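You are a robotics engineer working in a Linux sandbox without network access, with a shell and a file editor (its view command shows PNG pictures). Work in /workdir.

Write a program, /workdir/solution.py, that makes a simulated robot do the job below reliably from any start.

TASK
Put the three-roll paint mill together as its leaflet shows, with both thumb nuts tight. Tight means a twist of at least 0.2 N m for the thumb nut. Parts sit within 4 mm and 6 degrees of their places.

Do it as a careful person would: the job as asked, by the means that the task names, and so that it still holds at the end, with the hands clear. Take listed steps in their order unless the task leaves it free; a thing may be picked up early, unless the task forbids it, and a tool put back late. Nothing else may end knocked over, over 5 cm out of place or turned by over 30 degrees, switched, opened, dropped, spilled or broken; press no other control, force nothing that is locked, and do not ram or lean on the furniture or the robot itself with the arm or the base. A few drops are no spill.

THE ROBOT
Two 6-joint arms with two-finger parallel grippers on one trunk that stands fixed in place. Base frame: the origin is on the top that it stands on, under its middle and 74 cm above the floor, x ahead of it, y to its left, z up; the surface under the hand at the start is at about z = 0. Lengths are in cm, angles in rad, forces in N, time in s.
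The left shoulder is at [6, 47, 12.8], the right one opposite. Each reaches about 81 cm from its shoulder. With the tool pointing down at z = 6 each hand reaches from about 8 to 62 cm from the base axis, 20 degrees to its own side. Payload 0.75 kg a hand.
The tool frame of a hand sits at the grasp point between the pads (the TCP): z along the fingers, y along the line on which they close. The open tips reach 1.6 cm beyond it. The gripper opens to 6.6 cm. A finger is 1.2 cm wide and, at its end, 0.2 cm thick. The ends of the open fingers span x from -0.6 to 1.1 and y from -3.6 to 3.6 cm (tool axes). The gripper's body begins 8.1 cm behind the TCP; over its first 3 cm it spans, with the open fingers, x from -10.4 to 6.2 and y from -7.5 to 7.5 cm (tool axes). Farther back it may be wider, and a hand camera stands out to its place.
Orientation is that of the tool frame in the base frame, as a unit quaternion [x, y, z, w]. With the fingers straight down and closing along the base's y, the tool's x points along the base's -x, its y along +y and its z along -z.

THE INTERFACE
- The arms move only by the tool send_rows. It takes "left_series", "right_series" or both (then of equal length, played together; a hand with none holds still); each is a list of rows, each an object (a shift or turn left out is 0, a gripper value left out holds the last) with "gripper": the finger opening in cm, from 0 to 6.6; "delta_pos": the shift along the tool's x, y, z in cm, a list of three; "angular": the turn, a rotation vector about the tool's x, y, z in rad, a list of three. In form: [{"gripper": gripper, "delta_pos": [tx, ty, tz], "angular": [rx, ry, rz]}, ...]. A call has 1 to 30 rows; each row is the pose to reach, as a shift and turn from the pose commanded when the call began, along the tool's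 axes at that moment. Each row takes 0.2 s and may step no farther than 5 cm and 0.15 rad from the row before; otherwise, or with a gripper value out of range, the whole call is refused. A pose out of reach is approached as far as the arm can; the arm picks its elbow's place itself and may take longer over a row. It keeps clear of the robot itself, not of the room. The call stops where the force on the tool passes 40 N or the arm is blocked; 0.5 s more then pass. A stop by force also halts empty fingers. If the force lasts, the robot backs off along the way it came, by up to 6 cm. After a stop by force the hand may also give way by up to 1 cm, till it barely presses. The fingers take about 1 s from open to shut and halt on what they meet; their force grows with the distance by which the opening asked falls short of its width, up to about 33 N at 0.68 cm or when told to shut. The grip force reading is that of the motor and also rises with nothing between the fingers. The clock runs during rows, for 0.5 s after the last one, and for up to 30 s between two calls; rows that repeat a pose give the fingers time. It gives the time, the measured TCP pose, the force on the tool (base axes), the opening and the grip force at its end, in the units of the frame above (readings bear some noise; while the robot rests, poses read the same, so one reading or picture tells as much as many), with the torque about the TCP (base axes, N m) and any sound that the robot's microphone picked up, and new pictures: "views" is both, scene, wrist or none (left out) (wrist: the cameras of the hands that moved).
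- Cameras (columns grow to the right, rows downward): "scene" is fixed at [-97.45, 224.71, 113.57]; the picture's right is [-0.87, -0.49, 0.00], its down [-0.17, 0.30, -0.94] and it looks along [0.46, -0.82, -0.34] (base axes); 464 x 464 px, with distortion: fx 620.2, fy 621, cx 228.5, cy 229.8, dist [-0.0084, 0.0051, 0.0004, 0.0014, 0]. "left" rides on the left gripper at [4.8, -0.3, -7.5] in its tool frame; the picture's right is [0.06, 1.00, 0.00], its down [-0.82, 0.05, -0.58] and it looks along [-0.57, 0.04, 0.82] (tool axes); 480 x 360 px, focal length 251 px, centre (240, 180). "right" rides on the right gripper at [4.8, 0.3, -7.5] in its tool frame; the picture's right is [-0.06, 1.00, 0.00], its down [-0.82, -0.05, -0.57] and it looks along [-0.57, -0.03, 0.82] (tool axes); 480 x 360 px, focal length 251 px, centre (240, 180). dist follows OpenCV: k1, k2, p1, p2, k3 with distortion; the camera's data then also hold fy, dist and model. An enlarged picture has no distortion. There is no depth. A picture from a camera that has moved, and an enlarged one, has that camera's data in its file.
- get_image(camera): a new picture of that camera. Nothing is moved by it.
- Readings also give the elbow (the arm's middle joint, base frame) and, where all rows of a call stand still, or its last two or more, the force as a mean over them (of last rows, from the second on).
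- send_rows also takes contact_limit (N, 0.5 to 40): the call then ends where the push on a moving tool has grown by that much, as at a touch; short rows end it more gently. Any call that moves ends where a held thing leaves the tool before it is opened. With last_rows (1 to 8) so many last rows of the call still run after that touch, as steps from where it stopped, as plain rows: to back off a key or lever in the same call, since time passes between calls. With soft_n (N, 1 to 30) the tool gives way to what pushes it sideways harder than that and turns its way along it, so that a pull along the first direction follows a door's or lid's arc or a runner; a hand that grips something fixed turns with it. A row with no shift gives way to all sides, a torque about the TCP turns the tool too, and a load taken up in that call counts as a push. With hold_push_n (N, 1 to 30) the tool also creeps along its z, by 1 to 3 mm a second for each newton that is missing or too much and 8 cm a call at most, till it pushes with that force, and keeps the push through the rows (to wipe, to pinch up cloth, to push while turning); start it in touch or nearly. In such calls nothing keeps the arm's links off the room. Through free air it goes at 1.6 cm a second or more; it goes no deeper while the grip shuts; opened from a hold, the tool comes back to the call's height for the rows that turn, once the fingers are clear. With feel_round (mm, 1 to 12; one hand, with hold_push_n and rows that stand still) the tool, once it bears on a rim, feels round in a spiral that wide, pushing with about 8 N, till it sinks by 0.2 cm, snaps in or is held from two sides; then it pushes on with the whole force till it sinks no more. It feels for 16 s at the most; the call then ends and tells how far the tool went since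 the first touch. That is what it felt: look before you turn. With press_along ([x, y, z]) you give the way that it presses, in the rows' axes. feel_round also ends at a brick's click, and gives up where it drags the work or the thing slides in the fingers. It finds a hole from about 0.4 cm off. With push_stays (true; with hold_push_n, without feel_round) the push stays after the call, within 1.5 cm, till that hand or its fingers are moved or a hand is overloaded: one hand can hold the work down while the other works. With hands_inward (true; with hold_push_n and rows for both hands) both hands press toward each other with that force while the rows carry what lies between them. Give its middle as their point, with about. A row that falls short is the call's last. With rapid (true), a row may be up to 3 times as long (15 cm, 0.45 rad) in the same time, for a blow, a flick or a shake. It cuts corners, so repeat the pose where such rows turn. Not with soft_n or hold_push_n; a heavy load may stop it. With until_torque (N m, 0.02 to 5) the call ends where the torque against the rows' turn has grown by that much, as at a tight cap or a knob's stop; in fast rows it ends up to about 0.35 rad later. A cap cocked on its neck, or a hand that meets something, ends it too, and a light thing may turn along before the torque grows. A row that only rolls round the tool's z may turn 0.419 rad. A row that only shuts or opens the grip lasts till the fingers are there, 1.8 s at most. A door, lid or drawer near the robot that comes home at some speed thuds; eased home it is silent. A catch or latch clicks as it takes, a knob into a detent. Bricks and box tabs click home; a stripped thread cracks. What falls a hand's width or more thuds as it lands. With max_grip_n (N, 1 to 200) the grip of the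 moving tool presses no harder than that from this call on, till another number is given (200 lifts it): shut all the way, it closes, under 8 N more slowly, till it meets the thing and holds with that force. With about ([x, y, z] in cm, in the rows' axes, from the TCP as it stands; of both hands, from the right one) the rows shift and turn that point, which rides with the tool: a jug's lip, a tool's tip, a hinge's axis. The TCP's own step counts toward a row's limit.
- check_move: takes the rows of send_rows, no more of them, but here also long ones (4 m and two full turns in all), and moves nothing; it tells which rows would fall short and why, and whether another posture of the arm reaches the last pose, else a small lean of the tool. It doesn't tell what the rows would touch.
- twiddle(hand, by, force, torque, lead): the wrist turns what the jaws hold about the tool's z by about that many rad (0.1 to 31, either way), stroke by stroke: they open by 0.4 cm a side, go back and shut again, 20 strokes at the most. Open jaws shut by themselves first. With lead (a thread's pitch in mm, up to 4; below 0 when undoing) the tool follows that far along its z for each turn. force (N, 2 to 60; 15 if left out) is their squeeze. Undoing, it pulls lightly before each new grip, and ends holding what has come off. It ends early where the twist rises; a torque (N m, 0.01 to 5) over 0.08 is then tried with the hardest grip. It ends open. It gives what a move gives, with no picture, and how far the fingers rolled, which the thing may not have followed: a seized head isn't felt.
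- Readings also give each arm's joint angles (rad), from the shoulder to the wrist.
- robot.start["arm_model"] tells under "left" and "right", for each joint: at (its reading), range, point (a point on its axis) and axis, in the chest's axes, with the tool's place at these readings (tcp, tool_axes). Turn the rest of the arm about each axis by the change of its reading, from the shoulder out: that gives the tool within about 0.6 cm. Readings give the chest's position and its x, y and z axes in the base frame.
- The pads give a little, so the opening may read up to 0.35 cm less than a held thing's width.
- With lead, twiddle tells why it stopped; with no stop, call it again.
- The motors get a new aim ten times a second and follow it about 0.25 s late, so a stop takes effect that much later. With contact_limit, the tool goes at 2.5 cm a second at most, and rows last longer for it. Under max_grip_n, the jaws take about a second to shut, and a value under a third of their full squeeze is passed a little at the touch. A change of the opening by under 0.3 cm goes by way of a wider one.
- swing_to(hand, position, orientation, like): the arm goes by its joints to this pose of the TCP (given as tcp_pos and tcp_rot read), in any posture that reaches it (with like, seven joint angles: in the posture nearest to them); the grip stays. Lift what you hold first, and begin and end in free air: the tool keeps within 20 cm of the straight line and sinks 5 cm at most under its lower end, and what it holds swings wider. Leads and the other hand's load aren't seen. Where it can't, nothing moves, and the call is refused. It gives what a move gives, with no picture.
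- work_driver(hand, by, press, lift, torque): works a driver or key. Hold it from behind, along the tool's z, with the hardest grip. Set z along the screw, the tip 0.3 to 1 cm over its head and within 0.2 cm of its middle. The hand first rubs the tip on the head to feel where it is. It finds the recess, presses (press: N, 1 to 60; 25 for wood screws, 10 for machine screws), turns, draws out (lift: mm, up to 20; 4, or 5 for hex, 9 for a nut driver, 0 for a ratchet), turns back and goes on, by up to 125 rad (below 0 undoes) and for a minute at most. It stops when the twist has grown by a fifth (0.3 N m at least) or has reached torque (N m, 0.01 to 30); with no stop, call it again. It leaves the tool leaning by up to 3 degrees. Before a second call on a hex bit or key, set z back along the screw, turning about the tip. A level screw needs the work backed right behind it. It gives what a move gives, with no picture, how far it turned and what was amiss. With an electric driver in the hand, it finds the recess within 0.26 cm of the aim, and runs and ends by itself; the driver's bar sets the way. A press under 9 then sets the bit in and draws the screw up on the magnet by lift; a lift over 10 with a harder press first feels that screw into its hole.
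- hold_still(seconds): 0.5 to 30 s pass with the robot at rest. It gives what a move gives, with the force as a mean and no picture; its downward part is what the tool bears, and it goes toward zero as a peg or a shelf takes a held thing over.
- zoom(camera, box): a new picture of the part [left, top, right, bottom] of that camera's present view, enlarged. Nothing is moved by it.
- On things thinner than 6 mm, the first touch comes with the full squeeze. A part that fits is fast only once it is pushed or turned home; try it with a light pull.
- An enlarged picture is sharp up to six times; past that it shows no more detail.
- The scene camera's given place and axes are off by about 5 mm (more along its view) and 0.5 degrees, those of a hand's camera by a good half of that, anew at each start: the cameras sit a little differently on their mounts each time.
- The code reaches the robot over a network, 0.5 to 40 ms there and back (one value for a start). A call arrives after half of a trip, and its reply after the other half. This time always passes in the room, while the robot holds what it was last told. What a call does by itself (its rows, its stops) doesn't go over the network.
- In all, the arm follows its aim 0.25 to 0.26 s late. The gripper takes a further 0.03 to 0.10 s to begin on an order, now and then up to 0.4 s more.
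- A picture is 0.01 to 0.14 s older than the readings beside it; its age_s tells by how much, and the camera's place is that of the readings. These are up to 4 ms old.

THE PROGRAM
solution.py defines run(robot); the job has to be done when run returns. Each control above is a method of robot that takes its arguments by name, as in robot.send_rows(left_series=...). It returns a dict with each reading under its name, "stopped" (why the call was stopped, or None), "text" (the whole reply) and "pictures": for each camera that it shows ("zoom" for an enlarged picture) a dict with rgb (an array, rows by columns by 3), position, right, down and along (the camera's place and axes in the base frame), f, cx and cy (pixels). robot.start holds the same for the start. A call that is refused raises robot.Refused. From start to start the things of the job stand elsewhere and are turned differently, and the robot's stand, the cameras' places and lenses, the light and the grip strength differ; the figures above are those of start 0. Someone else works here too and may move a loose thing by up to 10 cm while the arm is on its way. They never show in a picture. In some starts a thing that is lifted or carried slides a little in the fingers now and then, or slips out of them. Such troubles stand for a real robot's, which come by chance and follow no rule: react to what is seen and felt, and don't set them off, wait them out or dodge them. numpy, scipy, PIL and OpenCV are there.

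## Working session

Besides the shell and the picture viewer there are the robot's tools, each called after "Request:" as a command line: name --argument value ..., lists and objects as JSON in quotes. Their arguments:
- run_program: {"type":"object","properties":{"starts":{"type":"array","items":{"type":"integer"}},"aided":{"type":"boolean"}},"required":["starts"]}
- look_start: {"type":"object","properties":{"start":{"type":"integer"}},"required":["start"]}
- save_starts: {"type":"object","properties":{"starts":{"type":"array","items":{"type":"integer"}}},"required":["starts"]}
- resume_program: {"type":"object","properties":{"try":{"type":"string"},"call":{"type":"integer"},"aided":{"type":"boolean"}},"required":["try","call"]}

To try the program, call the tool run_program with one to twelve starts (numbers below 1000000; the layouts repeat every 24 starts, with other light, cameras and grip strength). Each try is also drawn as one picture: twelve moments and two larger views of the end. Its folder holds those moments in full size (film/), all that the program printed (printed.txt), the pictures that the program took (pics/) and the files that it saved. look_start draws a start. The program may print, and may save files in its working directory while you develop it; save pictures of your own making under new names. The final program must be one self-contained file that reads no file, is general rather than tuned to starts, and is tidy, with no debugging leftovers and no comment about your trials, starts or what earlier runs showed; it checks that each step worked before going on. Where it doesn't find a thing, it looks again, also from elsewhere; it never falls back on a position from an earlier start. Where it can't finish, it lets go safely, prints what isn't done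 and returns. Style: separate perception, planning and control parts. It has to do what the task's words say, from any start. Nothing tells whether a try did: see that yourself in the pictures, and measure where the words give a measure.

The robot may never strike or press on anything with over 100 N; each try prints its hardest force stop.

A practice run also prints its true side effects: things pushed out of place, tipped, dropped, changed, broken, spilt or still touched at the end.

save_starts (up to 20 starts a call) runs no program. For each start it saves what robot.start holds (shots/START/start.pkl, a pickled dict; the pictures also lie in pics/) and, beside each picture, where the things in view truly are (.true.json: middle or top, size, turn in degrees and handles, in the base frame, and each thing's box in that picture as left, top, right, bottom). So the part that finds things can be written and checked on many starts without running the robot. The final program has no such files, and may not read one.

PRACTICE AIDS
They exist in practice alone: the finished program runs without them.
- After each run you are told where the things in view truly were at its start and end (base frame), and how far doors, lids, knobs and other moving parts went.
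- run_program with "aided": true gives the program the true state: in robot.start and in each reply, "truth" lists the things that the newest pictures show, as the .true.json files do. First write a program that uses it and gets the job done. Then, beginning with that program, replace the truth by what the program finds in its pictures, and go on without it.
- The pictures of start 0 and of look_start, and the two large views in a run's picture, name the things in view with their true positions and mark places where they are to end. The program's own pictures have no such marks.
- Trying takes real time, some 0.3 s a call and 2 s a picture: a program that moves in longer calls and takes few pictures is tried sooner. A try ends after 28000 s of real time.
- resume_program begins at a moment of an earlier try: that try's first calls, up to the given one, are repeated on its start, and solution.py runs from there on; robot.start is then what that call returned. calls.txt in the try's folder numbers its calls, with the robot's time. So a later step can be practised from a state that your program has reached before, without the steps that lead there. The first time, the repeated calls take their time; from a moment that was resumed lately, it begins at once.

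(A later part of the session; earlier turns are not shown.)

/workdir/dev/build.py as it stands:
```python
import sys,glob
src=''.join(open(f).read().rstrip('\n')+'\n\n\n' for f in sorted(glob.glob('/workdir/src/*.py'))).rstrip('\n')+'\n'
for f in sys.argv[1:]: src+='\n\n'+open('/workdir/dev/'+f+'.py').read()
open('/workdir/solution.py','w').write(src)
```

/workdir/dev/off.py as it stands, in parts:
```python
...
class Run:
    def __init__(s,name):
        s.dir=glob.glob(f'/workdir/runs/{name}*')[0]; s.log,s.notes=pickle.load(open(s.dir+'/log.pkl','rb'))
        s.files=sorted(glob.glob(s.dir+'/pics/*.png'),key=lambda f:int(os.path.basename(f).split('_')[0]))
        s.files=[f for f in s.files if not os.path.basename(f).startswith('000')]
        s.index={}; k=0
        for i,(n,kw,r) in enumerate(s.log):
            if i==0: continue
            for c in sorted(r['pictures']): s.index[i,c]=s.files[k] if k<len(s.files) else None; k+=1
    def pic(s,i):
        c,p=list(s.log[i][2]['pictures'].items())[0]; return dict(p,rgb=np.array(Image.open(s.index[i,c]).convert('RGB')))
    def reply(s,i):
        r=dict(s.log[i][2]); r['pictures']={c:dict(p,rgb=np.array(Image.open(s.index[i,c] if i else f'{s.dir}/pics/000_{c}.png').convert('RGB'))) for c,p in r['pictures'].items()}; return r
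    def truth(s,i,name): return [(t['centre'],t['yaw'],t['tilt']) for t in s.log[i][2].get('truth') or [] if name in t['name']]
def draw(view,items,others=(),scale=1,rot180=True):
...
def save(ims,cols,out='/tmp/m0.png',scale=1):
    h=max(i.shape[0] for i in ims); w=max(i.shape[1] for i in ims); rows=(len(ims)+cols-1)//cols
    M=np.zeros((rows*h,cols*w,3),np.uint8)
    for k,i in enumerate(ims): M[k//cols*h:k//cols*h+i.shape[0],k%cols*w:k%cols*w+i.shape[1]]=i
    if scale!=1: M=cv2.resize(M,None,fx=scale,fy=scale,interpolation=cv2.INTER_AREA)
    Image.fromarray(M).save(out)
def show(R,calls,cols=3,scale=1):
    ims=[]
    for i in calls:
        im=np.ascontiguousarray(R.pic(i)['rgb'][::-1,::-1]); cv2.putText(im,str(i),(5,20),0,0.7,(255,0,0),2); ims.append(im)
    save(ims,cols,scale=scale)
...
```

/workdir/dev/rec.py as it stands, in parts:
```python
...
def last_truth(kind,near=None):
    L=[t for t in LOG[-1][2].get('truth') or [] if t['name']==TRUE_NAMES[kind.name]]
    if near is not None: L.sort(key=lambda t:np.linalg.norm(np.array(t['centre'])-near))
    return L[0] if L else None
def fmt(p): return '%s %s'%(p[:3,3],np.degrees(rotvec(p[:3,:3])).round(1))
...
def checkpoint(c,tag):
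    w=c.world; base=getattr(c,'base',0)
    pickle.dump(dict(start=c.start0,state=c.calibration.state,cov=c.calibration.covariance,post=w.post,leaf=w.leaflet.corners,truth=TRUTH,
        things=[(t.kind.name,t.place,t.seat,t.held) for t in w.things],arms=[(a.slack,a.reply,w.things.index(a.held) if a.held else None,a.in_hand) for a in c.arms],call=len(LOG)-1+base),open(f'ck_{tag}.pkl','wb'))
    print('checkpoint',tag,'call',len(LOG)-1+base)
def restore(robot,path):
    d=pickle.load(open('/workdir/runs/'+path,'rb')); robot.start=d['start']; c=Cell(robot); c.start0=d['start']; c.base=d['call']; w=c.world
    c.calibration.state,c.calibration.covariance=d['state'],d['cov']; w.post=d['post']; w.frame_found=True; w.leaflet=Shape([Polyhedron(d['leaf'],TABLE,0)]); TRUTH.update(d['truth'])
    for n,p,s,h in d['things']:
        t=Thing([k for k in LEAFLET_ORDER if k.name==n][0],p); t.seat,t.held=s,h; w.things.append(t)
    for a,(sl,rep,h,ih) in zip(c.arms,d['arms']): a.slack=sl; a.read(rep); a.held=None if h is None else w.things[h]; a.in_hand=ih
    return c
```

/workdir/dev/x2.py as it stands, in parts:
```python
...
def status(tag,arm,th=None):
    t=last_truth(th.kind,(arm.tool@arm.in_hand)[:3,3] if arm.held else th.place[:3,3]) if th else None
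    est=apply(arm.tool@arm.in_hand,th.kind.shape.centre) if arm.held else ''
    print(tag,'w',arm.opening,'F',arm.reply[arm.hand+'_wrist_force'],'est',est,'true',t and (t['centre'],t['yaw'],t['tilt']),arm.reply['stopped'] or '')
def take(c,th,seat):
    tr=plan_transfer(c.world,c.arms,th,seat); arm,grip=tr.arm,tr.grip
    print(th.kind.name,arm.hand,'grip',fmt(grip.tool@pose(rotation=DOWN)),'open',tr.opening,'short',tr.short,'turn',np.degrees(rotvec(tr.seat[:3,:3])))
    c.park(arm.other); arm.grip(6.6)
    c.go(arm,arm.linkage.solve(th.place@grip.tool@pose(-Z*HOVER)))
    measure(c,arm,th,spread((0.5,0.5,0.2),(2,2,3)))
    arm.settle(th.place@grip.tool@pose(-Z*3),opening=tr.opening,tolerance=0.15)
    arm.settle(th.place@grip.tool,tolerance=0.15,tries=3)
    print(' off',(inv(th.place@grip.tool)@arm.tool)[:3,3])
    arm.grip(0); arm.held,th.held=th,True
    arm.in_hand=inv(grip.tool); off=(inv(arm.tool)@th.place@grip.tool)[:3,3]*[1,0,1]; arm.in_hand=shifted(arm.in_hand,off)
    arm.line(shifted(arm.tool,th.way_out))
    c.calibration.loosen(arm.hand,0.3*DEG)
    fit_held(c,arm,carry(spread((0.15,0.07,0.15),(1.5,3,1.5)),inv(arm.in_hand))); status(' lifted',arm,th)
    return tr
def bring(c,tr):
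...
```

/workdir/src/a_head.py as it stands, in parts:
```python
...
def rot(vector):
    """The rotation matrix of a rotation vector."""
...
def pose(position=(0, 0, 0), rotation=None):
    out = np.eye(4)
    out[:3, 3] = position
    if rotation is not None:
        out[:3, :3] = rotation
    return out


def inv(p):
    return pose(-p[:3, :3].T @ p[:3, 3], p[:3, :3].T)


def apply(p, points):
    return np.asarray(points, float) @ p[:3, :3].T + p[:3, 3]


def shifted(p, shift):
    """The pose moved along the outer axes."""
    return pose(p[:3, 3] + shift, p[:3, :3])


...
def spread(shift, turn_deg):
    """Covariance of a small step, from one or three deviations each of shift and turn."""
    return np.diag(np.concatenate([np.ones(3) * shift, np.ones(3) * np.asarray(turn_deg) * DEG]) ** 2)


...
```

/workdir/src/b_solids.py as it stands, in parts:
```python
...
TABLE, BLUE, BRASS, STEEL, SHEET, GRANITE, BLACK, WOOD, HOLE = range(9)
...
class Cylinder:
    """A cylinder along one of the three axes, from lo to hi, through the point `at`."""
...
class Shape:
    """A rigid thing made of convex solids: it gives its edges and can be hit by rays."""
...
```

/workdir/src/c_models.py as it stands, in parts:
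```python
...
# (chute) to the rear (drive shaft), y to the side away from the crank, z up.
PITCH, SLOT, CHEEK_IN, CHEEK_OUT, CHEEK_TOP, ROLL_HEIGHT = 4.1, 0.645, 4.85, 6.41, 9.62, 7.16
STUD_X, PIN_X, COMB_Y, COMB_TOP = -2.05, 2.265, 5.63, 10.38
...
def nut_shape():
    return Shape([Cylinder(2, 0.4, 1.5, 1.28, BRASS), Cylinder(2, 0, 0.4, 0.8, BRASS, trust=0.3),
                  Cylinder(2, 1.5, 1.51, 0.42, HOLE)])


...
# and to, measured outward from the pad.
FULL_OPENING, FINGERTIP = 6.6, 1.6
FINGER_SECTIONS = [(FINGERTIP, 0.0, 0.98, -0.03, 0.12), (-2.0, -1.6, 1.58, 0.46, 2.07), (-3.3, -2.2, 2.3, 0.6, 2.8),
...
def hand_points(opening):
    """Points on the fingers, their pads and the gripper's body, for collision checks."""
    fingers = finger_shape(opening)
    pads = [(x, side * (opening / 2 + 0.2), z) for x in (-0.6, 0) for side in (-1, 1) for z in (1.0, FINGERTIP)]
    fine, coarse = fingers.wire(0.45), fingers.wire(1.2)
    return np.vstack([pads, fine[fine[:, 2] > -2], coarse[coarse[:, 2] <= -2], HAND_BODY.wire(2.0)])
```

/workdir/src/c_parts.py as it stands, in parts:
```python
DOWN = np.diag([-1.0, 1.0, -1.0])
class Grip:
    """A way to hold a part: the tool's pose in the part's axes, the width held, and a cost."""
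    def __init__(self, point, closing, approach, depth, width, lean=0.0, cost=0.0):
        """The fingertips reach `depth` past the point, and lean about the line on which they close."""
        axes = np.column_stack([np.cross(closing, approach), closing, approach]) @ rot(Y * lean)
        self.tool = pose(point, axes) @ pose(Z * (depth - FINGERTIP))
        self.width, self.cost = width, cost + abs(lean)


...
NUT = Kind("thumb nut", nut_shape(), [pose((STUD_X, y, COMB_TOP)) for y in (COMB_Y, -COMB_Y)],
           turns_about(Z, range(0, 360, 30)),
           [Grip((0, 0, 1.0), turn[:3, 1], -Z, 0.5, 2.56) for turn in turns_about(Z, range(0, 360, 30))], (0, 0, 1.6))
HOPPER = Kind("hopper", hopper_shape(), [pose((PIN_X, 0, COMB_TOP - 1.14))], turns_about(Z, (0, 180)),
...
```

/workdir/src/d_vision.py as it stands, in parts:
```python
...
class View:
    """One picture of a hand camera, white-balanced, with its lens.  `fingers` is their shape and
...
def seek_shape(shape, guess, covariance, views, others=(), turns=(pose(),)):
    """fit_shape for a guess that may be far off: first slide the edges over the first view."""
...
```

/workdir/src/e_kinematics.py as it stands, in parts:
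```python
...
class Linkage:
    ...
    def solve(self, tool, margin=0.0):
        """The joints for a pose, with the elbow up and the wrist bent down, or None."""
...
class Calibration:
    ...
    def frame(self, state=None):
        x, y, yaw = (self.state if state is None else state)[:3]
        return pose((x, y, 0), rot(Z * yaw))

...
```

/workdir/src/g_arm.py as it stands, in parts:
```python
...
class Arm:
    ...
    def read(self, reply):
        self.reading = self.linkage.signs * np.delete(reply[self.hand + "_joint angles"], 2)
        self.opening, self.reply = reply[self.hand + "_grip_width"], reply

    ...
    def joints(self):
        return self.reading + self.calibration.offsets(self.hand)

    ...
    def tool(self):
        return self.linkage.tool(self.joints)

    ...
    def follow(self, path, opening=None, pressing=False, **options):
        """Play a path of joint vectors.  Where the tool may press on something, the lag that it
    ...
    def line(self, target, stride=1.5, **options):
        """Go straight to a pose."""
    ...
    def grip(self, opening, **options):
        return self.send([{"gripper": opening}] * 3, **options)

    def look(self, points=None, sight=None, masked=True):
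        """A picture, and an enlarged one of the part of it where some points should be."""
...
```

View /workdir/runs/014_start0/film.png

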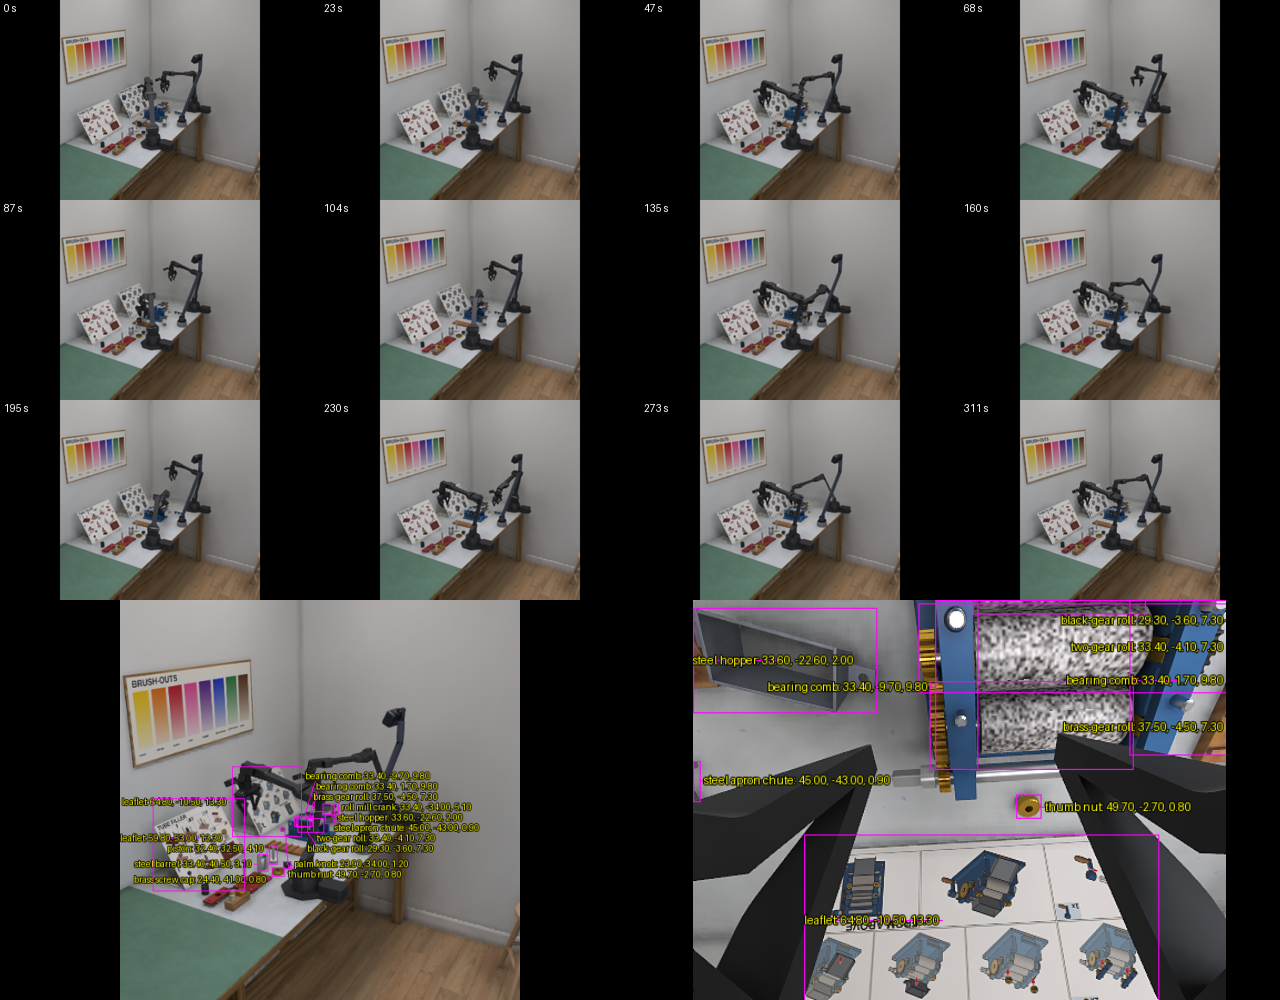

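```bash
cd /workdir; sed -i 's/^PITCH, SLOT, CHEEK_IN, CHEEK_OUT, CHEEK_TOP, ROLL_HEIGHT = 4.1, 0.645, 4.85, 6.41, 9.62, 7.16/PITCH, SLOT, CHEEK_IN, CHEEK_OUT, CHEEK_TOP, ROLL_HEIGHT = 4.1, 0.645, 4.85, 6.41, 9.62, 7.16/' src/c_models.py
cat > dev/x3.py <<'E'
def say(r): print('   >>',r['stopped'],'|',r['text'][:330].replace('\n',' '))
@recorded
def run(robot):
    c=restore(robot,'014_start0/ck_combs.pkl')
    th=[t for t in c.world.things if t.kind is NUT and t.seat is None][1]
    tr=take(c,th,NUT.seats[1]); arm=tr.arm; goal,way=bring(c,tr)
    arm.look(apply(arm.tool@arm.in_hand,NUT.shape.corners))
    checkpoint(c,'nut1')
    for h in (1.0,0.6,0.2):
        arm.line(shifted(goal(),way*h),pressing=True,stride=0.3); arm.look(); print(h,arm.tool[:3,3]-goal()[:3,3]); status('',arm,th)
    for k in range(3):
        r=robot.twiddle(hand=arm.hand,by=12,lead=1.25,torque=0.35); arm.read(r); say(r)
        arm.look(); print(arm.tool[:3,3]-goal()[:3,3]); status('',arm,th)
E
python3 dev/build.py rec x1 x2 x3
```

```text
(no output)
```

Request:
resume_program --try "014_start0" --call 229 --aided true

```text
start 0: the program ran to its end; ended at 486 s after 32 calls; force stops 0; side effects: none; picture: runs/015_start0/film.png
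truly, at the start (base frame, cm): two-gear roll middle [34.9, 17.5, 3.4], turned -90.0 degrees; brass-gear roll middle [16.3, 6.5, 2.3], turned -59.0 degrees; black-gear roll middle [20.3, 23.2, 2.0], turned -116.0 degrees; bearing comb middle [14.8, -24.5, 1.9], turned -96.0 degrees; bearing comb middle [46.4, -25.5, 1.9], turned -5.0 degrees; steel hopper middle [33.6, -22.6, 2.0], turned -108.0 degrees; steel apron chute middle [45.0, -43.0, 0.9], turned 86.0 degrees; roll mill crank middle [33.4, -34.0, 5.1], turned 90.0 degrees; thumb nut middle [49.7, -2.7, 0.8], turned 137.0 degrees; thumb nut middle [25.7, -23.3, 0.8], turned 88.0 degrees; piston middle [32.4, 32.5, 4.1], turned -90.0 degrees; palm knob middle [23.9, 34.0, 1.2], turned 90.0 degrees; steel barrel middle [33.4, 40.5, 3.1], turned -90.0 degrees; leaflet middle [64.8, -10.5, 13.3], turned -90.0 degrees; brass screw cap middle [24.4, 41.0, 0.8], turned 90.0 degrees
truly, at the end (base frame, cm): two-gear roll middle [33.4, -4.1, 7.3], turned -90.0 degrees; brass-gear roll middle [37.5, -4.7, 7.3], turned -90.0 degrees; black-gear roll middle [29.3, -3.6, 7.3], turned -90.0 degrees; bearing comb middle [33.4, 1.7, 9.8], turned -89.0 degrees; bearing comb middle [33.4, -9.8, 9.8], turned -93.0 degrees; steel hopper middle [33.6, -22.6, 2.0], turned -108.0 degrees; steel apron chute middle [45.0, -43.0, 0.9], turned 86.0 degrees; roll mill crank middle [33.4, -34.0, 5.1], turned 90.0 degrees; thumb nut middle [49.7, -2.7, 0.8], turned 137.0 degrees; thumb nut middle [7.5, -24.8, 1.2], turned -169.0 degrees; steel barrel middle [33.4, 40.5, 3.1], turned -90.0 degrees; leaflet middle [64.8, -10.5, 13.3], turned -90.0 degrees; brass screw cap middle [24.4, 41.0, 0.8], turned 90.0 degrees; piston middle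 [32.4, 32.5, 4.1], turned -90.0 degrees; palm knob middle [23.9, 34.0, 1.2], turned 90.0 degrees; leaflet middle [59.8, 53.0, 13.3], turned -90.0 degrees
-0.14 -0.02  0.01] [ 0.2 -4.  -0. ]
 lifted w 2.45 F [0.0, 0.2, -4.8] est [ 25.43 -24.09   5.21] true ([25.6, -23.6, 5.7], 88.0, 0) 
   fit 0.68 n81 [ 0.02  0.02 -0.03] [ 0.1 -1.3 -0. ]
   fit 0.66 n379 [-0.05  0.05 -0.03] [ 0.1 -0.1  0. ]
 frame True
 above w 2.45 F [-2.9, -5.2, -3.5] est [ 30.09 -11.79  17.3 ] true ([30.1, -11.4, 17.8], 149.0, 3) 
   fit 0.60 n440 [ 0.08 -0.05  0.06] [ 0.  -0.1 -0.1]
 frame True
 hover w 2.45 F [3.7, 4.8, -0.9] est [ 31.15 -10.16  12.81] true ([31.2, -9.8, 13.3], 149.0, 5) 
checkpoint nut1 call 249
1.0 [-0.09  0.1   1.19]
 w 2.45 F [0.4, 0.4, 1.4] est [ 31.1  -10.06  12.32] true ([31.2, -9.7, 12.8], 149.0, 5) 
0.6 [-0.05  0.06  0.77]
 w 2.45 F [-0.4, 1.2, 1.7] est [ 31.14 -10.09  11.9 ] true ([31.2, -9.7, 12.3], 149.0, 5) 
0.2 [0.05 0.05 0.54]
 w 2.27 F [0.6, 2.0, 6.8] est [ 31.24 -10.11  11.67] true ([31.6, -9.3, 12.2], 124.0, 5) 
   >> the grip shut on nothing | time: 355.8 left_tcp_pos: [33.6, 48.36, 31.4] left_tcp_rot: [-0.009, 1.0, -0.01, -0.004] left_wrist_force: [0.0, 0.8, -1.4] left_mean force: [0.12, 0.15, 0.0] left_wrist_torque: [0.0, 0.0, 0.03] left_grip_width: 6.59 left_gripper_force: 0.0 left_joint angles: [-0.065, -0.232, 0.0, 1.532, 0.023, 1.852, -0.042] left_elbow: [4.9, 4
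[-0.22  0.04  0.2 ]
 w 0.76 F [-0.7, -1.1, 0.0] est [ 31.04 -10.19  11.33] true ([49.7, -2.7, 0.8], 137.0, 0) the grip shut on nothing
   >> it turns too hard, or the strokes slip, at about 0.24 N m | time: 420.4 left_tcp_pos: [33.6, 48.36, 31.41] left_tcp_rot: [-0.009, 1.0, -0.01, -0.004] left_wrist_force: [-0.2, -0.6, -0.5] left_mean force: [0.06, 0.07, -0.04] left_wrist_torque: [0.0, -0.02, -0.01] left_grip_width: 6.59 left_gripper_force: 0.0 left_joint angles: [-0.065, -0.232, 0.0, 1.532, 0.023, 1.852, -0.042] left_elbow:
[-0.06 -0.07  0.03]
 w 5.47 F [2.3, 3.1, -0.3] est [ 31.05 -10.48  11.14] true ([49.7, -2.7, 0.8], 137.0, 0) it turns too hard, or the strokes slip, at about 0.24 N m
   >> the twist at the wrist rose to the torque asked for | time: 485.9 left_tcp_pos: [33.6, 48.36, 31.41] left_tcp_rot: [-0.009, 1.0, -0.01, -0.004] left_wrist_force: [0.7, -0.4, -0.3] left_mean force: [-0.27, -0.03, -0.07] left_wrist_torque: [-0.03, -0.01, 0.01] left_grip_width: 6.59 left_gripper_force: 0.1 left_joint angles: [-0.065, -0.232, 0.0, 1.532, 0.023, 1.852, -0.042] left_elbo
[ 0.42 -0.08 -1.78]
 w 6.59 F [0.6, 1.5, 0.2] est [ 31.65 -10.43   9.34] true ([49.7, -2.7, 0.8], 137.0, 0) the twist at the wrist rose to the torque asked for
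cpu 1
```

```bash
cd /workdir; head -12 runs/015_start0/printed.txt; cat runs/015_start0/calls.txt | tail -34 | tr '\n' ';'; ls runs/015_start0/pics; python3 - <<'E'
exec(open('dev/off.py').read())
R=Run('015')
for i,(n,kw,r) in enumerate(R.log):
    if r['pictures'] and i: print(i,n,R.truth(i,'nut'))
print(R.log[-6][2]['text'])
E
```

```text
thumb nut right grip [0.  0.  2.1] [  0.   0. 180.] open 4.5600000000000005 short 0.0 turn [   0.    0. -120.]
   fit 0.43 n233 [ 0.31  0.59 -0.48] [-0.4  0.4 -0. ]
 off [ 0.02 -0.05  0.01]
   fit 0.65 n81 [-0.14 -0.02  0.01] [ 0.2 -4.  -0. ]
 lifted w 2.45 F [0.0, 0.2, -4.8] est [ 25.43 -24.09   5.21] true ([25.6, -23.6, 5.7], 88.0, 0) 
   fit 0.68 n81 [ 0.02  0.02 -0.03] [ 0.1 -1.3 -0. ]
   fit 0.66 n379 [-0.05  0.05 -0.03] [ 0.1 -0.1  0. ]
 frame True
 above w 2.45 F [-2.9, -5.2, -3.5] est [ 30.09 -11.79  17.3 ] true ([30.1, -11.4, 17.8], 149.0, 3) 
   fit 0.60 n440 [ 0.08 -0.05  0.06] [ 0.  -0.1 -0.1]
 frame True
 hover w 2.45 F [3.7, 4.8, -0.9] est [ 31.15 -10.16  12.81] true ([31.2, -9.8, 13.3], 149.0, 5) 
228 310.5 s send_rows;229 310.5 s get_image;230 311.8 s send_rows;231 315.2 s send_rows;232 315.2 s get_image;233 315.2 s zoom;234 316.6 s send_rows;235 317.5 s send_rows;236 318.8 s send_rows;237 320.3 s send_rows;238 321.8 s send_rows;239 321.9 s get_image;240 325.6 s send_rows;241 325.6 s get_image;242 325.7 s get_image;243 327.3 s send_rows;244 328.2 s send_rows;245 329.1 s send_rows;246 330.0 s send_rows;247 330.0 s get_image;248 330.1 s get_image;249 330.2 s zoom;250 331.5 s send_rows;251 331.5 s get_image;252 332.8 s send_rows;253 332.8 s get_image;254 333.9 s send_rows;255 333.9 s get_image;256 355.8 s twiddle;257 355.8 s get_image;258 420.4 s twiddle;259 420.4 s get_image;260 485.9 s twiddle;261 485.9 s get_image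;263_right.json
263_right.png
266_right.json
266_right.png
267_zoom.json
267_zoom.png
274_right.json
274_right.png
276_right.json
276_right.png
277_right.json
277_right.png
282_right.json
282_right.png
283_right.json
283_right.png
284_zoom.json
284_zoom.png
286_right.json
286_right.png
288_right.json
288_right.png
290_right.json
290_right.png
293_right.json
293_right.png
296_right.json
296_right.png
299_right.json
299_right.png
3 get_image [([49.7, -2.7, 0.8], 137.0, 0), ([25.7, -23.3, 0.8], 88.0, 0)]
4 zoom [([49.7, -2.7, 0.8], 137.0, 0), ([25.7, -23.3, 0.8], 88.0, 0)]
10 get_image [([49.7, -2.7, 0.8], 137.0, 0), ([25.6, -23.6, 5.7], 88.0, 0)]
12 get_image [([49.7, -2.7, 0.8], 137.0, 0), ([30.1, -11.4, 17.8], 149.0, 3)]
13 get_image [([49.7, -2.7, 0.8], 137.0, 0), ([30.1, -11.4, 17.8], 149.0, 3)]
18 get_image [([49.7, -2.7, 0.8], 137.0, 0), ([31.2, -9.8, 13.3], 149.0, 5)]
19 get_image [([49.7, -2.7, 0.8], 137.0, 0), ([31.2, -9.8, 13.3], 149.0, 5)]
20 zoom [([49.7, -2.7, 0.8], 137.0, 0), ([31.2, -9.8, 13.3], 149.0, 5)]
22 get_image [([49.7, -2.7, 0.8], 137.0, 0), ([31.2, -9.7, 12.8], 149.0, 5)]
24 get_image [([49.7, -2.7, 0.8], 137.0, 0), ([31.2, -9.7, 12.3], 149.0, 5)]
26 get_image [([49.7, -2.7, 0.8], 137.0, 0), ([31.6, -9.3, 12.2], 124.0, 5)]
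28 get_image [([49.7, -2.7, 0.8], 137.0, 0), ([7.5, -24.8, 1.2], -169.0, 90)]
30 get_image [([49.7, -2.7, 0.8], 137.0, 0), ([7.5, -24.8, 1.2], -169.0, 90)]
32 get_image [([49.7, -2.7, 0.8], 137.0, 0), ([7.5, -24.8, 1.2], -169.0, 90)]
time: 355.8
left_tcp_pos: [33.6, 48.36, 31.4]
left_tcp_rot: [-0.009, 1.0, -0.01, -0.004]
left_wrist_force: [0.0, 0.8, -1.4]
left_mean force: [0.12, 0.15, 0.0]
left_wrist_torque: [0.0, 0.0, 0.03]
left_grip_width: 6.59
left_gripper_force: 0.0
left_joint angles: [-0.065, -0.232, 0.0, 1.532, 0.023, 1.852, -0.042]
left_elbow: [4.9, 46.9, 43.41]
right_tcp_pos: [30.7, -9.46, 12.83]
right_tcp_rot: [-0.111, 0.991, 0.069, 0.027]
right_wrist_force: [-0.7, -1.1, 0.0]
right_mean force: [-0.36, -1.3, 0.39]
right_wrist_torque: [0.08, -0.02, 0.0]
right_grip_width: 0.76
right_gripper_force: 28.0
right_joint angles: [0.967, 0.251, 0.0, 1.583, 0.054, 1.171, 0.726]
right_elbow: [13.48, -36.11, 40.4]
chest position: [-0.0, -0.02, 12.81]
chest axes: [[1.0, 0.0, 0.0], [0.0, 1.0, 0.0], [0.0, 0.0, 1.0]]
fingers rolled: 2.793
strokes: 2
stopped: the grip shut on nothing
```

```bash
cd /workdir; python3 - <<'E'
s=open('dev/off.py').read()
s=s.replace("""        s.files=[f for f in s.files if not os.path.basename(f).startswith('000')]
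""","""        s.files=s.files[len(s.log[0][2]['pictures']):]
""")
open('dev/off.py','w').write(s)
exec(s)
R=Run('015')
show(R,[4,10,19,20,24,26],cols=3)
E
```

```text
(no output)
```

View /tmp/m0.png

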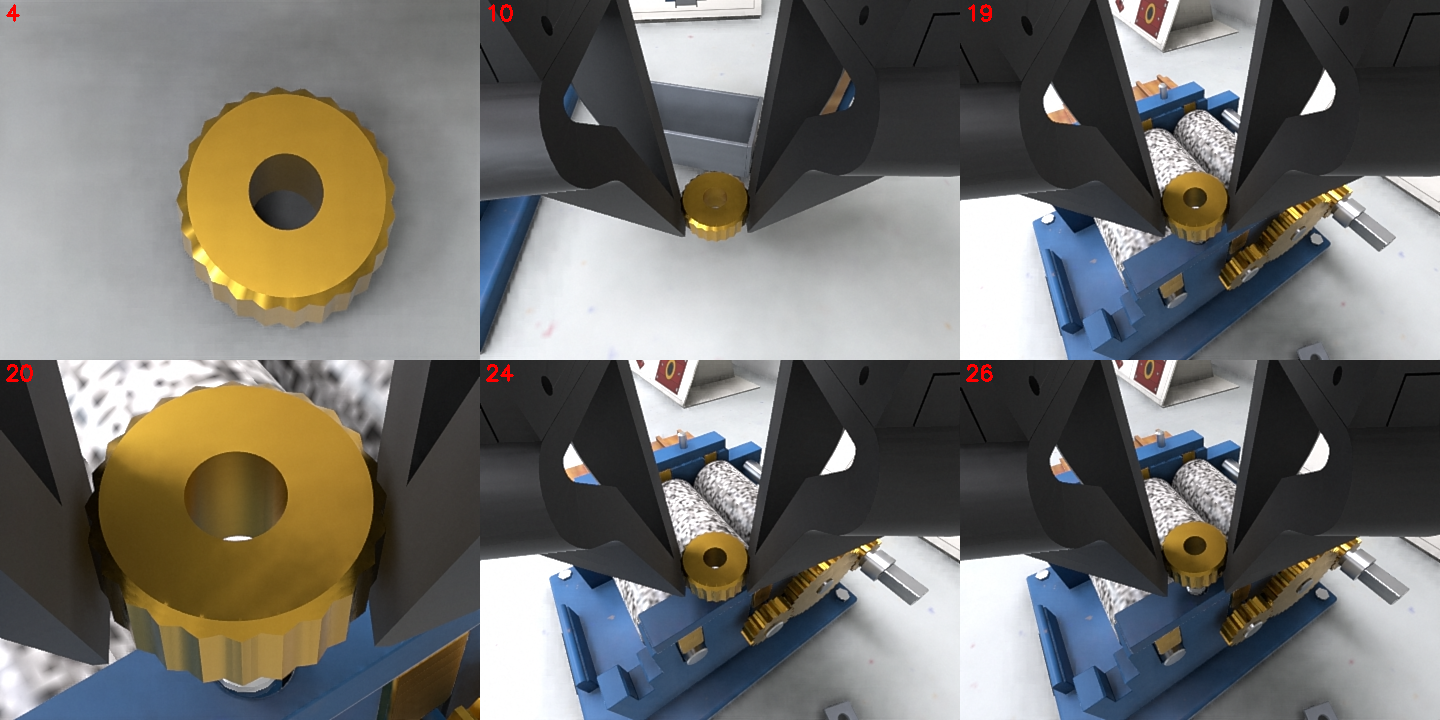

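```bash
cd /workdir; python3 - <<'E'
exec(open('dev/off.py').read())
R=Run('015')
nut=Shape([Cylinder(2,1.42,1.5,1.2,BRASS),Cylinder(2, 0.45, 1.42, 1.27, BRASS,trust=0.5), Cylinder(2, 0, 0.45, 0.8, BRASS, trust=0.3),Cylinder(2, 1.5, 1.51, 0.445, HOLE)])
h=[n for n in R.notes if n[1]=='held'][-1][2]; M=h['M']; g=h['place']
ims=[]
for i in (10,19,20,22,24,26):
    v=View(R.pic(i))
    g0=inv(M)@pose((0,0,1.55),DOWN)
    f=seek_shape(nut,g0,spread((0.4,0.4,0.3),3),[v])
    print(i,round(f.score,2),f.count,fmt(M@f.place@pose(rotation=DOWN)))
    im=draw(v,[(nut,f.place)],scale=1 if i==20 else 4)
    if i!=20: im=im[4*150:4*150+440,4*175:4*175+480]
    ims.append(im)
save(ims,3)
E
```

```text
10 0.65 114.5 [-0.01  0.02  1.86] [-0.8  2.3  0. ]
19 0.8 114.5 [-0.01  0.02  1.86] [-0.4  2.2 -0. ]
20 0.48 175.0 [-0.06  0.01  1.94] [-0.1  1.2  0. ]
22 0.81 112.5 [-0.    0.    1.83] [-0.  2. -0.]
24 0.82 114.5 [-0.    0.02  1.86] [-0.5  2.3 -0. ]
26 0.8 115.0 [-0.51 -0.02  1.83] [ 0.1  2.4 -0. ]
```

View /tmp/m0.png

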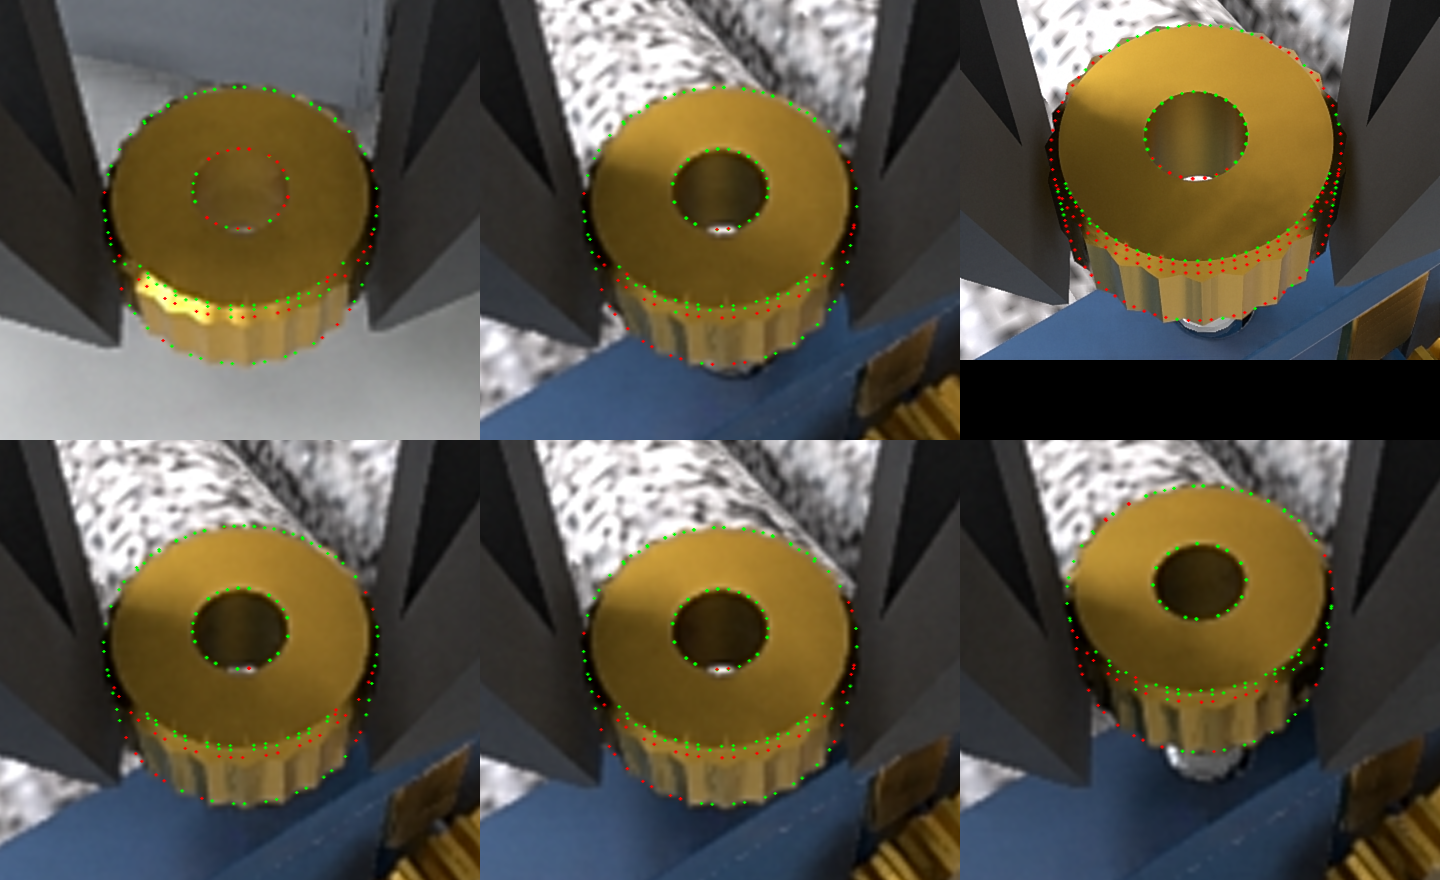

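```bash
cd /workdir; python3 - <<'E'
s=open('src/c_models.py').read()
s=s.replace("""    return Shape([Cylinder(2, 0.4, 1.5, 1.28, BRASS), Cylinder(2, 0, 0.4, 0.8, BRASS, trust=0.3),
                  Cylinder(2, 1.5, 1.51, 0.42, HOLE)])""","""    return Shape([Cylinder(2, 0.45, 1.5, 1.25, BRASS), Cylinder(2, 0, 0.45, 0.8, BRASS, trust=0.3),
                  Cylinder(2, 1.5, 1.51, 0.445, HOLE)])""")
s=s.replace("""    pads = [(x, side * (opening / 2 + 0.2), z) for x in (-0.6, 0) for side in (-1, 1) for z in (1.0, FINGERTIP)]
""","").replace("np.vstack([pads, fine","np.vstack([fine").replace("Points on the fingers, their pads and the gripper's body","Points on the fingers and the gripper's body")
s=s.replace("FULL_OPENING, FINGERTIP = 6.6, 1.6","FULL_OPENING, FINGERTIP, FINGER_MIDDLE = 6.6, 1.6, 0.4")
open('src/c_models.py','w').write(s)
s=open('src/c_parts.py').read()
s=s.replace("pose(Z * (depth - FINGERTIP))","pose((-FINGER_MIDDLE, 0, depth - FINGERTIP))")
s=s.replace("Grip((0, 0, 1.0), turn[:3, 1], -Z, 0.5, 2.56)","Grip((0, 0, 1.0), turn[:3, 1], -Z, 0.7, 2.56)")
open('src/c_parts.py','w').write(s)
s=open('dev/x2.py').read()
s=s.replace("spread((0.5,0.5,0.2),(2,2,3))","spread((0.5,0.5,0.05),(2,2,3))")
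open('dev/x2.py','w').write(s)
E
cat > dev/x3.py <<'E'
def say(r): print('   >>',r['stopped'],'|',r['text'].split('chest axes')[1][54:].replace('\n',' '))
@recorded
def run(robot):
    c=restore(robot,'014_start0/ck_combs.pkl')
    th=[t for t in c.world.things if t.kind is NUT and t.seat is None][1]
    tr=take(c,th,NUT.seats[1]); arm=tr.arm; goal,way=bring(c,tr)
    checkpoint(c,'nut1')
    for h in (1.2,1.0,0.8,0.6,0.4,0.2,0,-0.3):
        arm.line(shifted(goal(),way*h),pressing=True,stride=0.3); arm.look(apply(arm.tool@arm.in_hand,NUT.shape.corners)); print(h,arm.tool[:3,3]-goal()[:3,3],end=''); status('',arm,th)
    checkpoint(c,'nut2')
E
python3 dev/build.py rec x1 x2 x3
```

```text
(no output)
```

Request:
resume_program --try "014_start0" --call 229 --aided true

```text
start 0: the program ran to its end; ended at 344 s after 44 calls; force stops 0; side effects: rm nut1 is still touched; picture: runs/016_start0/film.png
truly, at the start (base frame, cm): two-gear roll middle [34.9, 17.5, 3.4], turned -90.0 degrees; brass-gear roll middle [16.3, 6.5, 2.3], turned -59.0 degrees; black-gear roll middle [20.3, 23.2, 2.0], turned -116.0 degrees; bearing comb middle [14.8, -24.5, 1.9], turned -96.0 degrees; bearing comb middle [46.4, -25.5, 1.9], turned -5.0 degrees; steel hopper middle [33.6, -22.6, 2.0], turned -108.0 degrees; steel apron chute middle [45.0, -43.0, 0.9], turned 86.0 degrees; roll mill crank middle [33.4, -34.0, 5.1], turned 90.0 degrees; thumb nut middle [49.7, -2.7, 0.8], turned 137.0 degrees; thumb nut middle [25.7, -23.3, 0.8], turned 88.0 degrees; piston middle [32.4, 32.5, 4.1], turned -90.0 degrees; palm knob middle [23.9, 34.0, 1.2], turned 90.0 degrees; steel barrel middle [33.4, 40.5, 3.1], turned -90.0 degrees; leaflet middle [64.8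, -10.5, 13.3], turned -90.0 degrees; brass screw cap middle [24.4, 41.0, 0.8], turned 90.0 degrees
truly, at the end (base frame, cm): two-gear roll middle [33.4, -4.1, 7.3], turned -90.0 degrees; brass-gear roll middle [37.5, -4.5, 7.3], turned -90.0 degrees; black-gear roll middle [29.3, -3.6, 7.3], turned -90.0 degrees; bearing comb middle [33.4, 1.7, 9.8], turned -89.0 degrees; bearing comb middle [33.4, -9.7, 9.8], turned -90.0 degrees; steel hopper middle [33.6, -22.6, 2.0], turned -108.0 degrees; steel apron chute middle [45.0, -43.0, 0.9], turned 86.0 degrees; roll mill crank middle [33.4, -34.0, 5.1], turned 90.0 degrees; thumb nut middle [49.7, -2.7, 0.8], turned 137.0 degrees; thumb nut middle [31.3, -9.6, 12.1], turned 38.0 degrees; steel barrel middle [33.4, 40.5, 3.1], turned -90.0 degrees; brass screw cap middle [24.4, 41.0, 0.8], turned 90.0 degrees; leaflet middle [64.8, -10.5, 13.3], turned -90.0 degrees; piston middle [32.4, 32.5, 4.1], turned -90.0 degrees; palm knob middle [23.9, 34.0, 1.2], turned 90.0 degrees; leaflet middle [59.8, 53.0, 13.3], turned -90.0 degrees
thumb nut right grip [ 0.2  -0.35  1.9 ] [  0.   0. -60.] open 4.5600000000000005 short 0.0 turn [  0.   0. 120.]
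   fit 0.53 n240 [ 0.27  0.59 -0.2 ] [ 1.7  1.4 -0. ]
 off [-0.01  0.09  0.05]
   fit 0.84 n77 [ 0.    0.   -0.09] [ 1.3  0.8 -0. ]
 lifted w 2.27 F [-0.9, 0.1, -4.5] est [ 25.35 -23.86   5.53] true ([25.8, -23.4, 5.8], 97.0, 1) 
   fit 0.77 n77 [-0.01  0.01 -0.04] [0.7 0.5 0. ]
   fit 0.68 n374 [-0.08  0.07  0.02] [ 0.1 -0.1  0. ]
 frame True
 above w 2.27 F [-3.0, -6.0, -3.1] est [ 30.11 -11.99  17.38] true ([30.2, -11.5, 17.7], 39.0, 4) 
   fit 0.58 n450 [ 0.07 -0.05  0.05] [-0.  -0.1  0. ]
 frame True
 hover w 2.27 F [3.4, 4.0, -1.7] est [ 31.18 -10.25  12.55] true ([31.3, -9.7, 12.9], 39.0, 5) 
checkpoint nut1 call 249
1.2 [-0.06  0.01  1.3 ] w 2.27 F [3.7, 5.8, 0.6] est [ 31.13 -10.14  12.44] true ([31.2, -9.6, 12.7], 39.0, 6) 
1.0 [ 0.06 -0.02  1.04] w 2.27 F [1.2, -0.7, 1.5] est [ 31.26 -10.17  12.17] true ([31.3, -9.7, 12.5], 39.0, 6) 
0.8 [ 0.01 -0.09  0.74] w 2.27 F [0.9, 1.0, 3.5] est [ 31.21 -10.24  11.88] true ([31.3, -9.6, 12.3], 39.0, 6) 
0.6 [ 0.01 -0.09  0.7 ] w 2.27 F [-1.0, -3.4, 3.3] est [ 31.21 -10.24  11.83] true ([31.3, -9.6, 12.2], 39.0, 6) 
0.4 [ 0.05 -0.03  0.67] w 2.27 F [0.4, -1.4, 6.3] est [ 31.25 -10.18  11.81] true ([31.3, -9.6, 12.1], 38.0, 0) 
0.2 [ 0.05 -0.03  0.67] w 2.27 F [0.6, -1.4, 8.8] est [ 31.25 -10.18  11.81] true ([31.3, -9.6, 12.1], 38.0, 0) 
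0 [ 0.05 -0.03  0.67] w 2.27 F [0.0, -1.1, 13.0] est [ 31.25 -10.18  11.81] true ([31.3, -9.6, 12.1], 38.0, 0) 
-0.3 [ 0.05 -0.03  0.69] w 2.27 F [-0.1, -2.5, 14.5] est [ 31.25 -10.18  11.83] true ([31.3, -9.6, 12.1], 38.0, 0) 
checkpoint nut2 call 273
cpu 1
```

```bash
cd /workdir; cat > dev/x3.py <<'E'
def say(r): print('   >>',r['stopped'],'|',r['text'].split('chest axes')[1][54:].replace('\n',' '))
@recorded
def run(robot):
    c=restore(robot,'016_start0/ck_nut2.pkl'); arm=c.right; th=arm.held
    arm.line(shifted(arm.tool,-0.1*Z),pressing=True); arm.look(); status('',arm,th)
    for k in range(8):
        r=robot.twiddle(hand=arm.hand,by=6.28,lead=1.25,torque=0.35); arm.read(r); say(r)
        arm.look(apply(arm.tool@arm.in_hand,NUT.shape.corners)); status('',arm,th)
        if r['stopped']: break
E
python3 dev/build.py rec x1 x2 x3
```

```text
(no output)
```

Request:
resume_program --try "016_start0" --call 273 --aided true

```text
start 0: the program ran to its end; ended at 892 s after 26 calls; force stops 0; side effects: none; picture: runs/017_start0/film.png
truly, at the start (base frame, cm): two-gear roll middle [34.9, 17.5, 3.4], turned -90.0 degrees; brass-gear roll middle [16.3, 6.5, 2.3], turned -59.0 degrees; black-gear roll middle [20.3, 23.2, 2.0], turned -116.0 degrees; bearing comb middle [14.8, -24.5, 1.9], turned -96.0 degrees; bearing comb middle [46.4, -25.5, 1.9], turned -5.0 degrees; steel hopper middle [33.6, -22.6, 2.0], turned -108.0 degrees; steel apron chute middle [45.0, -43.0, 0.9], turned 86.0 degrees; roll mill crank middle [33.4, -34.0, 5.1], turned 90.0 degrees; thumb nut middle [49.7, -2.7, 0.8], turned 137.0 degrees; thumb nut middle [25.7, -23.3, 0.8], turned 88.0 degrees; piston middle [32.4, 32.5, 4.1], turned -90.0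 degrees; palm knob middle [23.9, 34.0, 1.2], turned 90.0 degrees; steel barrel middle [33.4, 40.5, 3.1], turned -90.0 degrees; leaflet middle [64.8, -10.5, 13.3], turned -90.0 degrees; brass screw cap middle [24.4, 41.0, 0.8], turned 90.0 degrees
truly, at the end (base frame, cm): two-gear roll middle [33.4, -4.1, 7.3], turned -90.0 degrees; brass-gear roll middle [37.5, -4.7, 7.3], turned -90.0 degrees; black-gear roll middle [29.3, -3.6, 7.3], turned -90.0 degrees; bearing comb middle [33.4, 1.7, 9.8], turned -89.0 degrees; bearing comb middle [33.5, -9.6, 9.8], turned -90.0 degrees; steel hopper middle [33.6, -22.6, 2.0], turned -108.0 degrees; steel apron chute middle [45.0, -43.0, 0.9], turned 86.0 degrees; roll mill crank middle [33.4, -34.0, 5.1], turned 90.0 degrees; thumb nut middle [49.7, -2.7, 0.8], turned 137.0 degrees; thumb nut middle [31.4, -9.6, 11.7], turned -148.0 degrees; steel barrel middle [33.4, 40.5, 3.1], turned -90.0 degrees; brass screw cap middle [24.4, 41.0, 0.8], turned 90.0 degrees; leaflet middle [64.8, -10.5, 13.3], turned -90.0 degrees; piston middle [32.4, 32.5, 4.1], turned -90.0 degrees; palm knob middle [23.9, 34.0, 1.2], turned 90.0 degrees; leaflet middle [59.8, 53.0, 13.3], turned -90.0 degrees
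 w 2.27 F [-0.1, -0.1, 5.4] est [ 31.25 -10.18  11.83] true ([31.3, -9.6, 12.1], 38.0, 0) 
   >> None | fingers rolled: 2.845 strokes: 5
 w 6.59 F [-1.5, -0.8, 1.8] est [31.3  -9.77 11.05] true ([31.4, -9.6, 12.0], -122.0, 0) 
   >> None | fingers rolled: 2.827 strokes: 4
 w 6.59 F [0.8, 1.4, 2.7] est [31.43 -9.74 11.07] true ([31.4, -9.6, 12.0], 79.0, 0) 
   >> None | fingers rolled: 2.81 strokes: 3
 w 6.59 F [-2.8, -3.6, -1.5] est [31.32 -9.88 11.12] true ([31.4, -9.6, 11.9], -79.0, 0) 
   >> None | fingers rolled: 2.548 strokes: 4
 w 6.55 F [-4.4, -5.9, -0.4] est [31.48 -9.64 11.34] true ([31.4, -9.6, 11.9], 145.0, 0) 
   >> None | fingers rolled: 3.159 strokes: 3
 w 6.48 F [-7.0, 3.0, 2.9] est [29.65 -8.81 11.15] true ([31.3, -9.6, 11.8], -32.0, 0) 
   >> None | fingers rolled: 2.88 strokes: 3
 w 6.59 F [-0.3, -1.5, 1.1] est [31.25 -9.72 11.16] true ([31.4, -9.6, 11.8], 162.0, 0) 
   >> None | fingers rolled: 2.601 strokes: 3
 w 6.59 F [-0.6, 1.9, 4.2] est [31.01 -8.91 11.24] true ([31.4, -9.6, 11.7], -2.0, 0) 
   >> None | fingers rolled: 2.81 strokes: 3
 w 6.59 F [0.3, 1.5, 0.9] est [31.36 -9.97 11.89] true ([31.4, -9.6, 11.7], -148.0, 0) 
cpu 0
```

```bash
cd /workdir; cat > dev/x3.py <<'E'
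def say(r): print('   >>',r['stopped'],'|',r['text'].split('chest axes')[1][54:].replace('\n',' '))
@recorded
def run(robot):
    c=restore(robot,'016_start0/ck_nut2.pkl'); arm=c.right; th=arm.held
    print(arm.linkage.low,arm.linkage.high,arm.joints)
    seat=c.calibration.frame()@NUT.seats[1]
    def at(q6,z):
        t=pose(seat[:3,3]+Z*z,DOWN)@pose((-FINGER_MIDDLE,0,-FINGERTIP)); q=arm.linkage.solve(t)
        return arm.linkage.solve(pose(seat[:3,3]+Z*z,rot(Z*(q[5]-q6))@DOWN)@pose((-FINGER_MIDDLE,0,-FINGERTIP)))
    def st(tag):
        t=last_truth(NUT,seat[:3,3]); tip=apply(arm.tool,(FINGER_MIDDLE,0,FINGERTIP))-seat[:3,3]
        print(tag,'t',arm.reply['time'],'q6 %.2f'%arm.joints[5],'w',arm.opening,'tip',tip,'F',arm.reply['right_wrist_force'],'T',arm.reply['right_wrist_torque'][2],t and (t['centre'][2],t['yaw']),arm.reply['stopped'] or '')
    def sweep(a,b,z,**kw): return arm.follow([at(q,z) for q in np.linspace(a,b,2+int(abs(b-a)/0.12))[1:]],**kw)
    z=(apply(arm.tool,(FINGER_MIDDLE,0,FINGERTIP))-seat[:3,3])[2]; st('start')
    sweep(arm.joints[5],2.62,z-0.3,pressing=True); arm.look(); st('first')
    arm.follow([at(2.62,z+0.6)],pressing=True); arm.look(); st('pull')
    arm.follow([at(2.62,z)],pressing=True)
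    for k in range(11):
        arm.grip(3.8); sweep(arm.joints[5],-2.62,0.7); arm.grip(0); st('  shut')
        s=sweep(-2.62,2.62,0.65,until_torque=0.3); arm.look(); st('stroke')
        if s: break
    checkpoint(c,'nut3')
    say(arm.reply)
    arm.read(robot.hold_still(seconds=1)); st('still')
E
python3 dev/build.py rec x1 x2 x3
```

```text
(no output)
```

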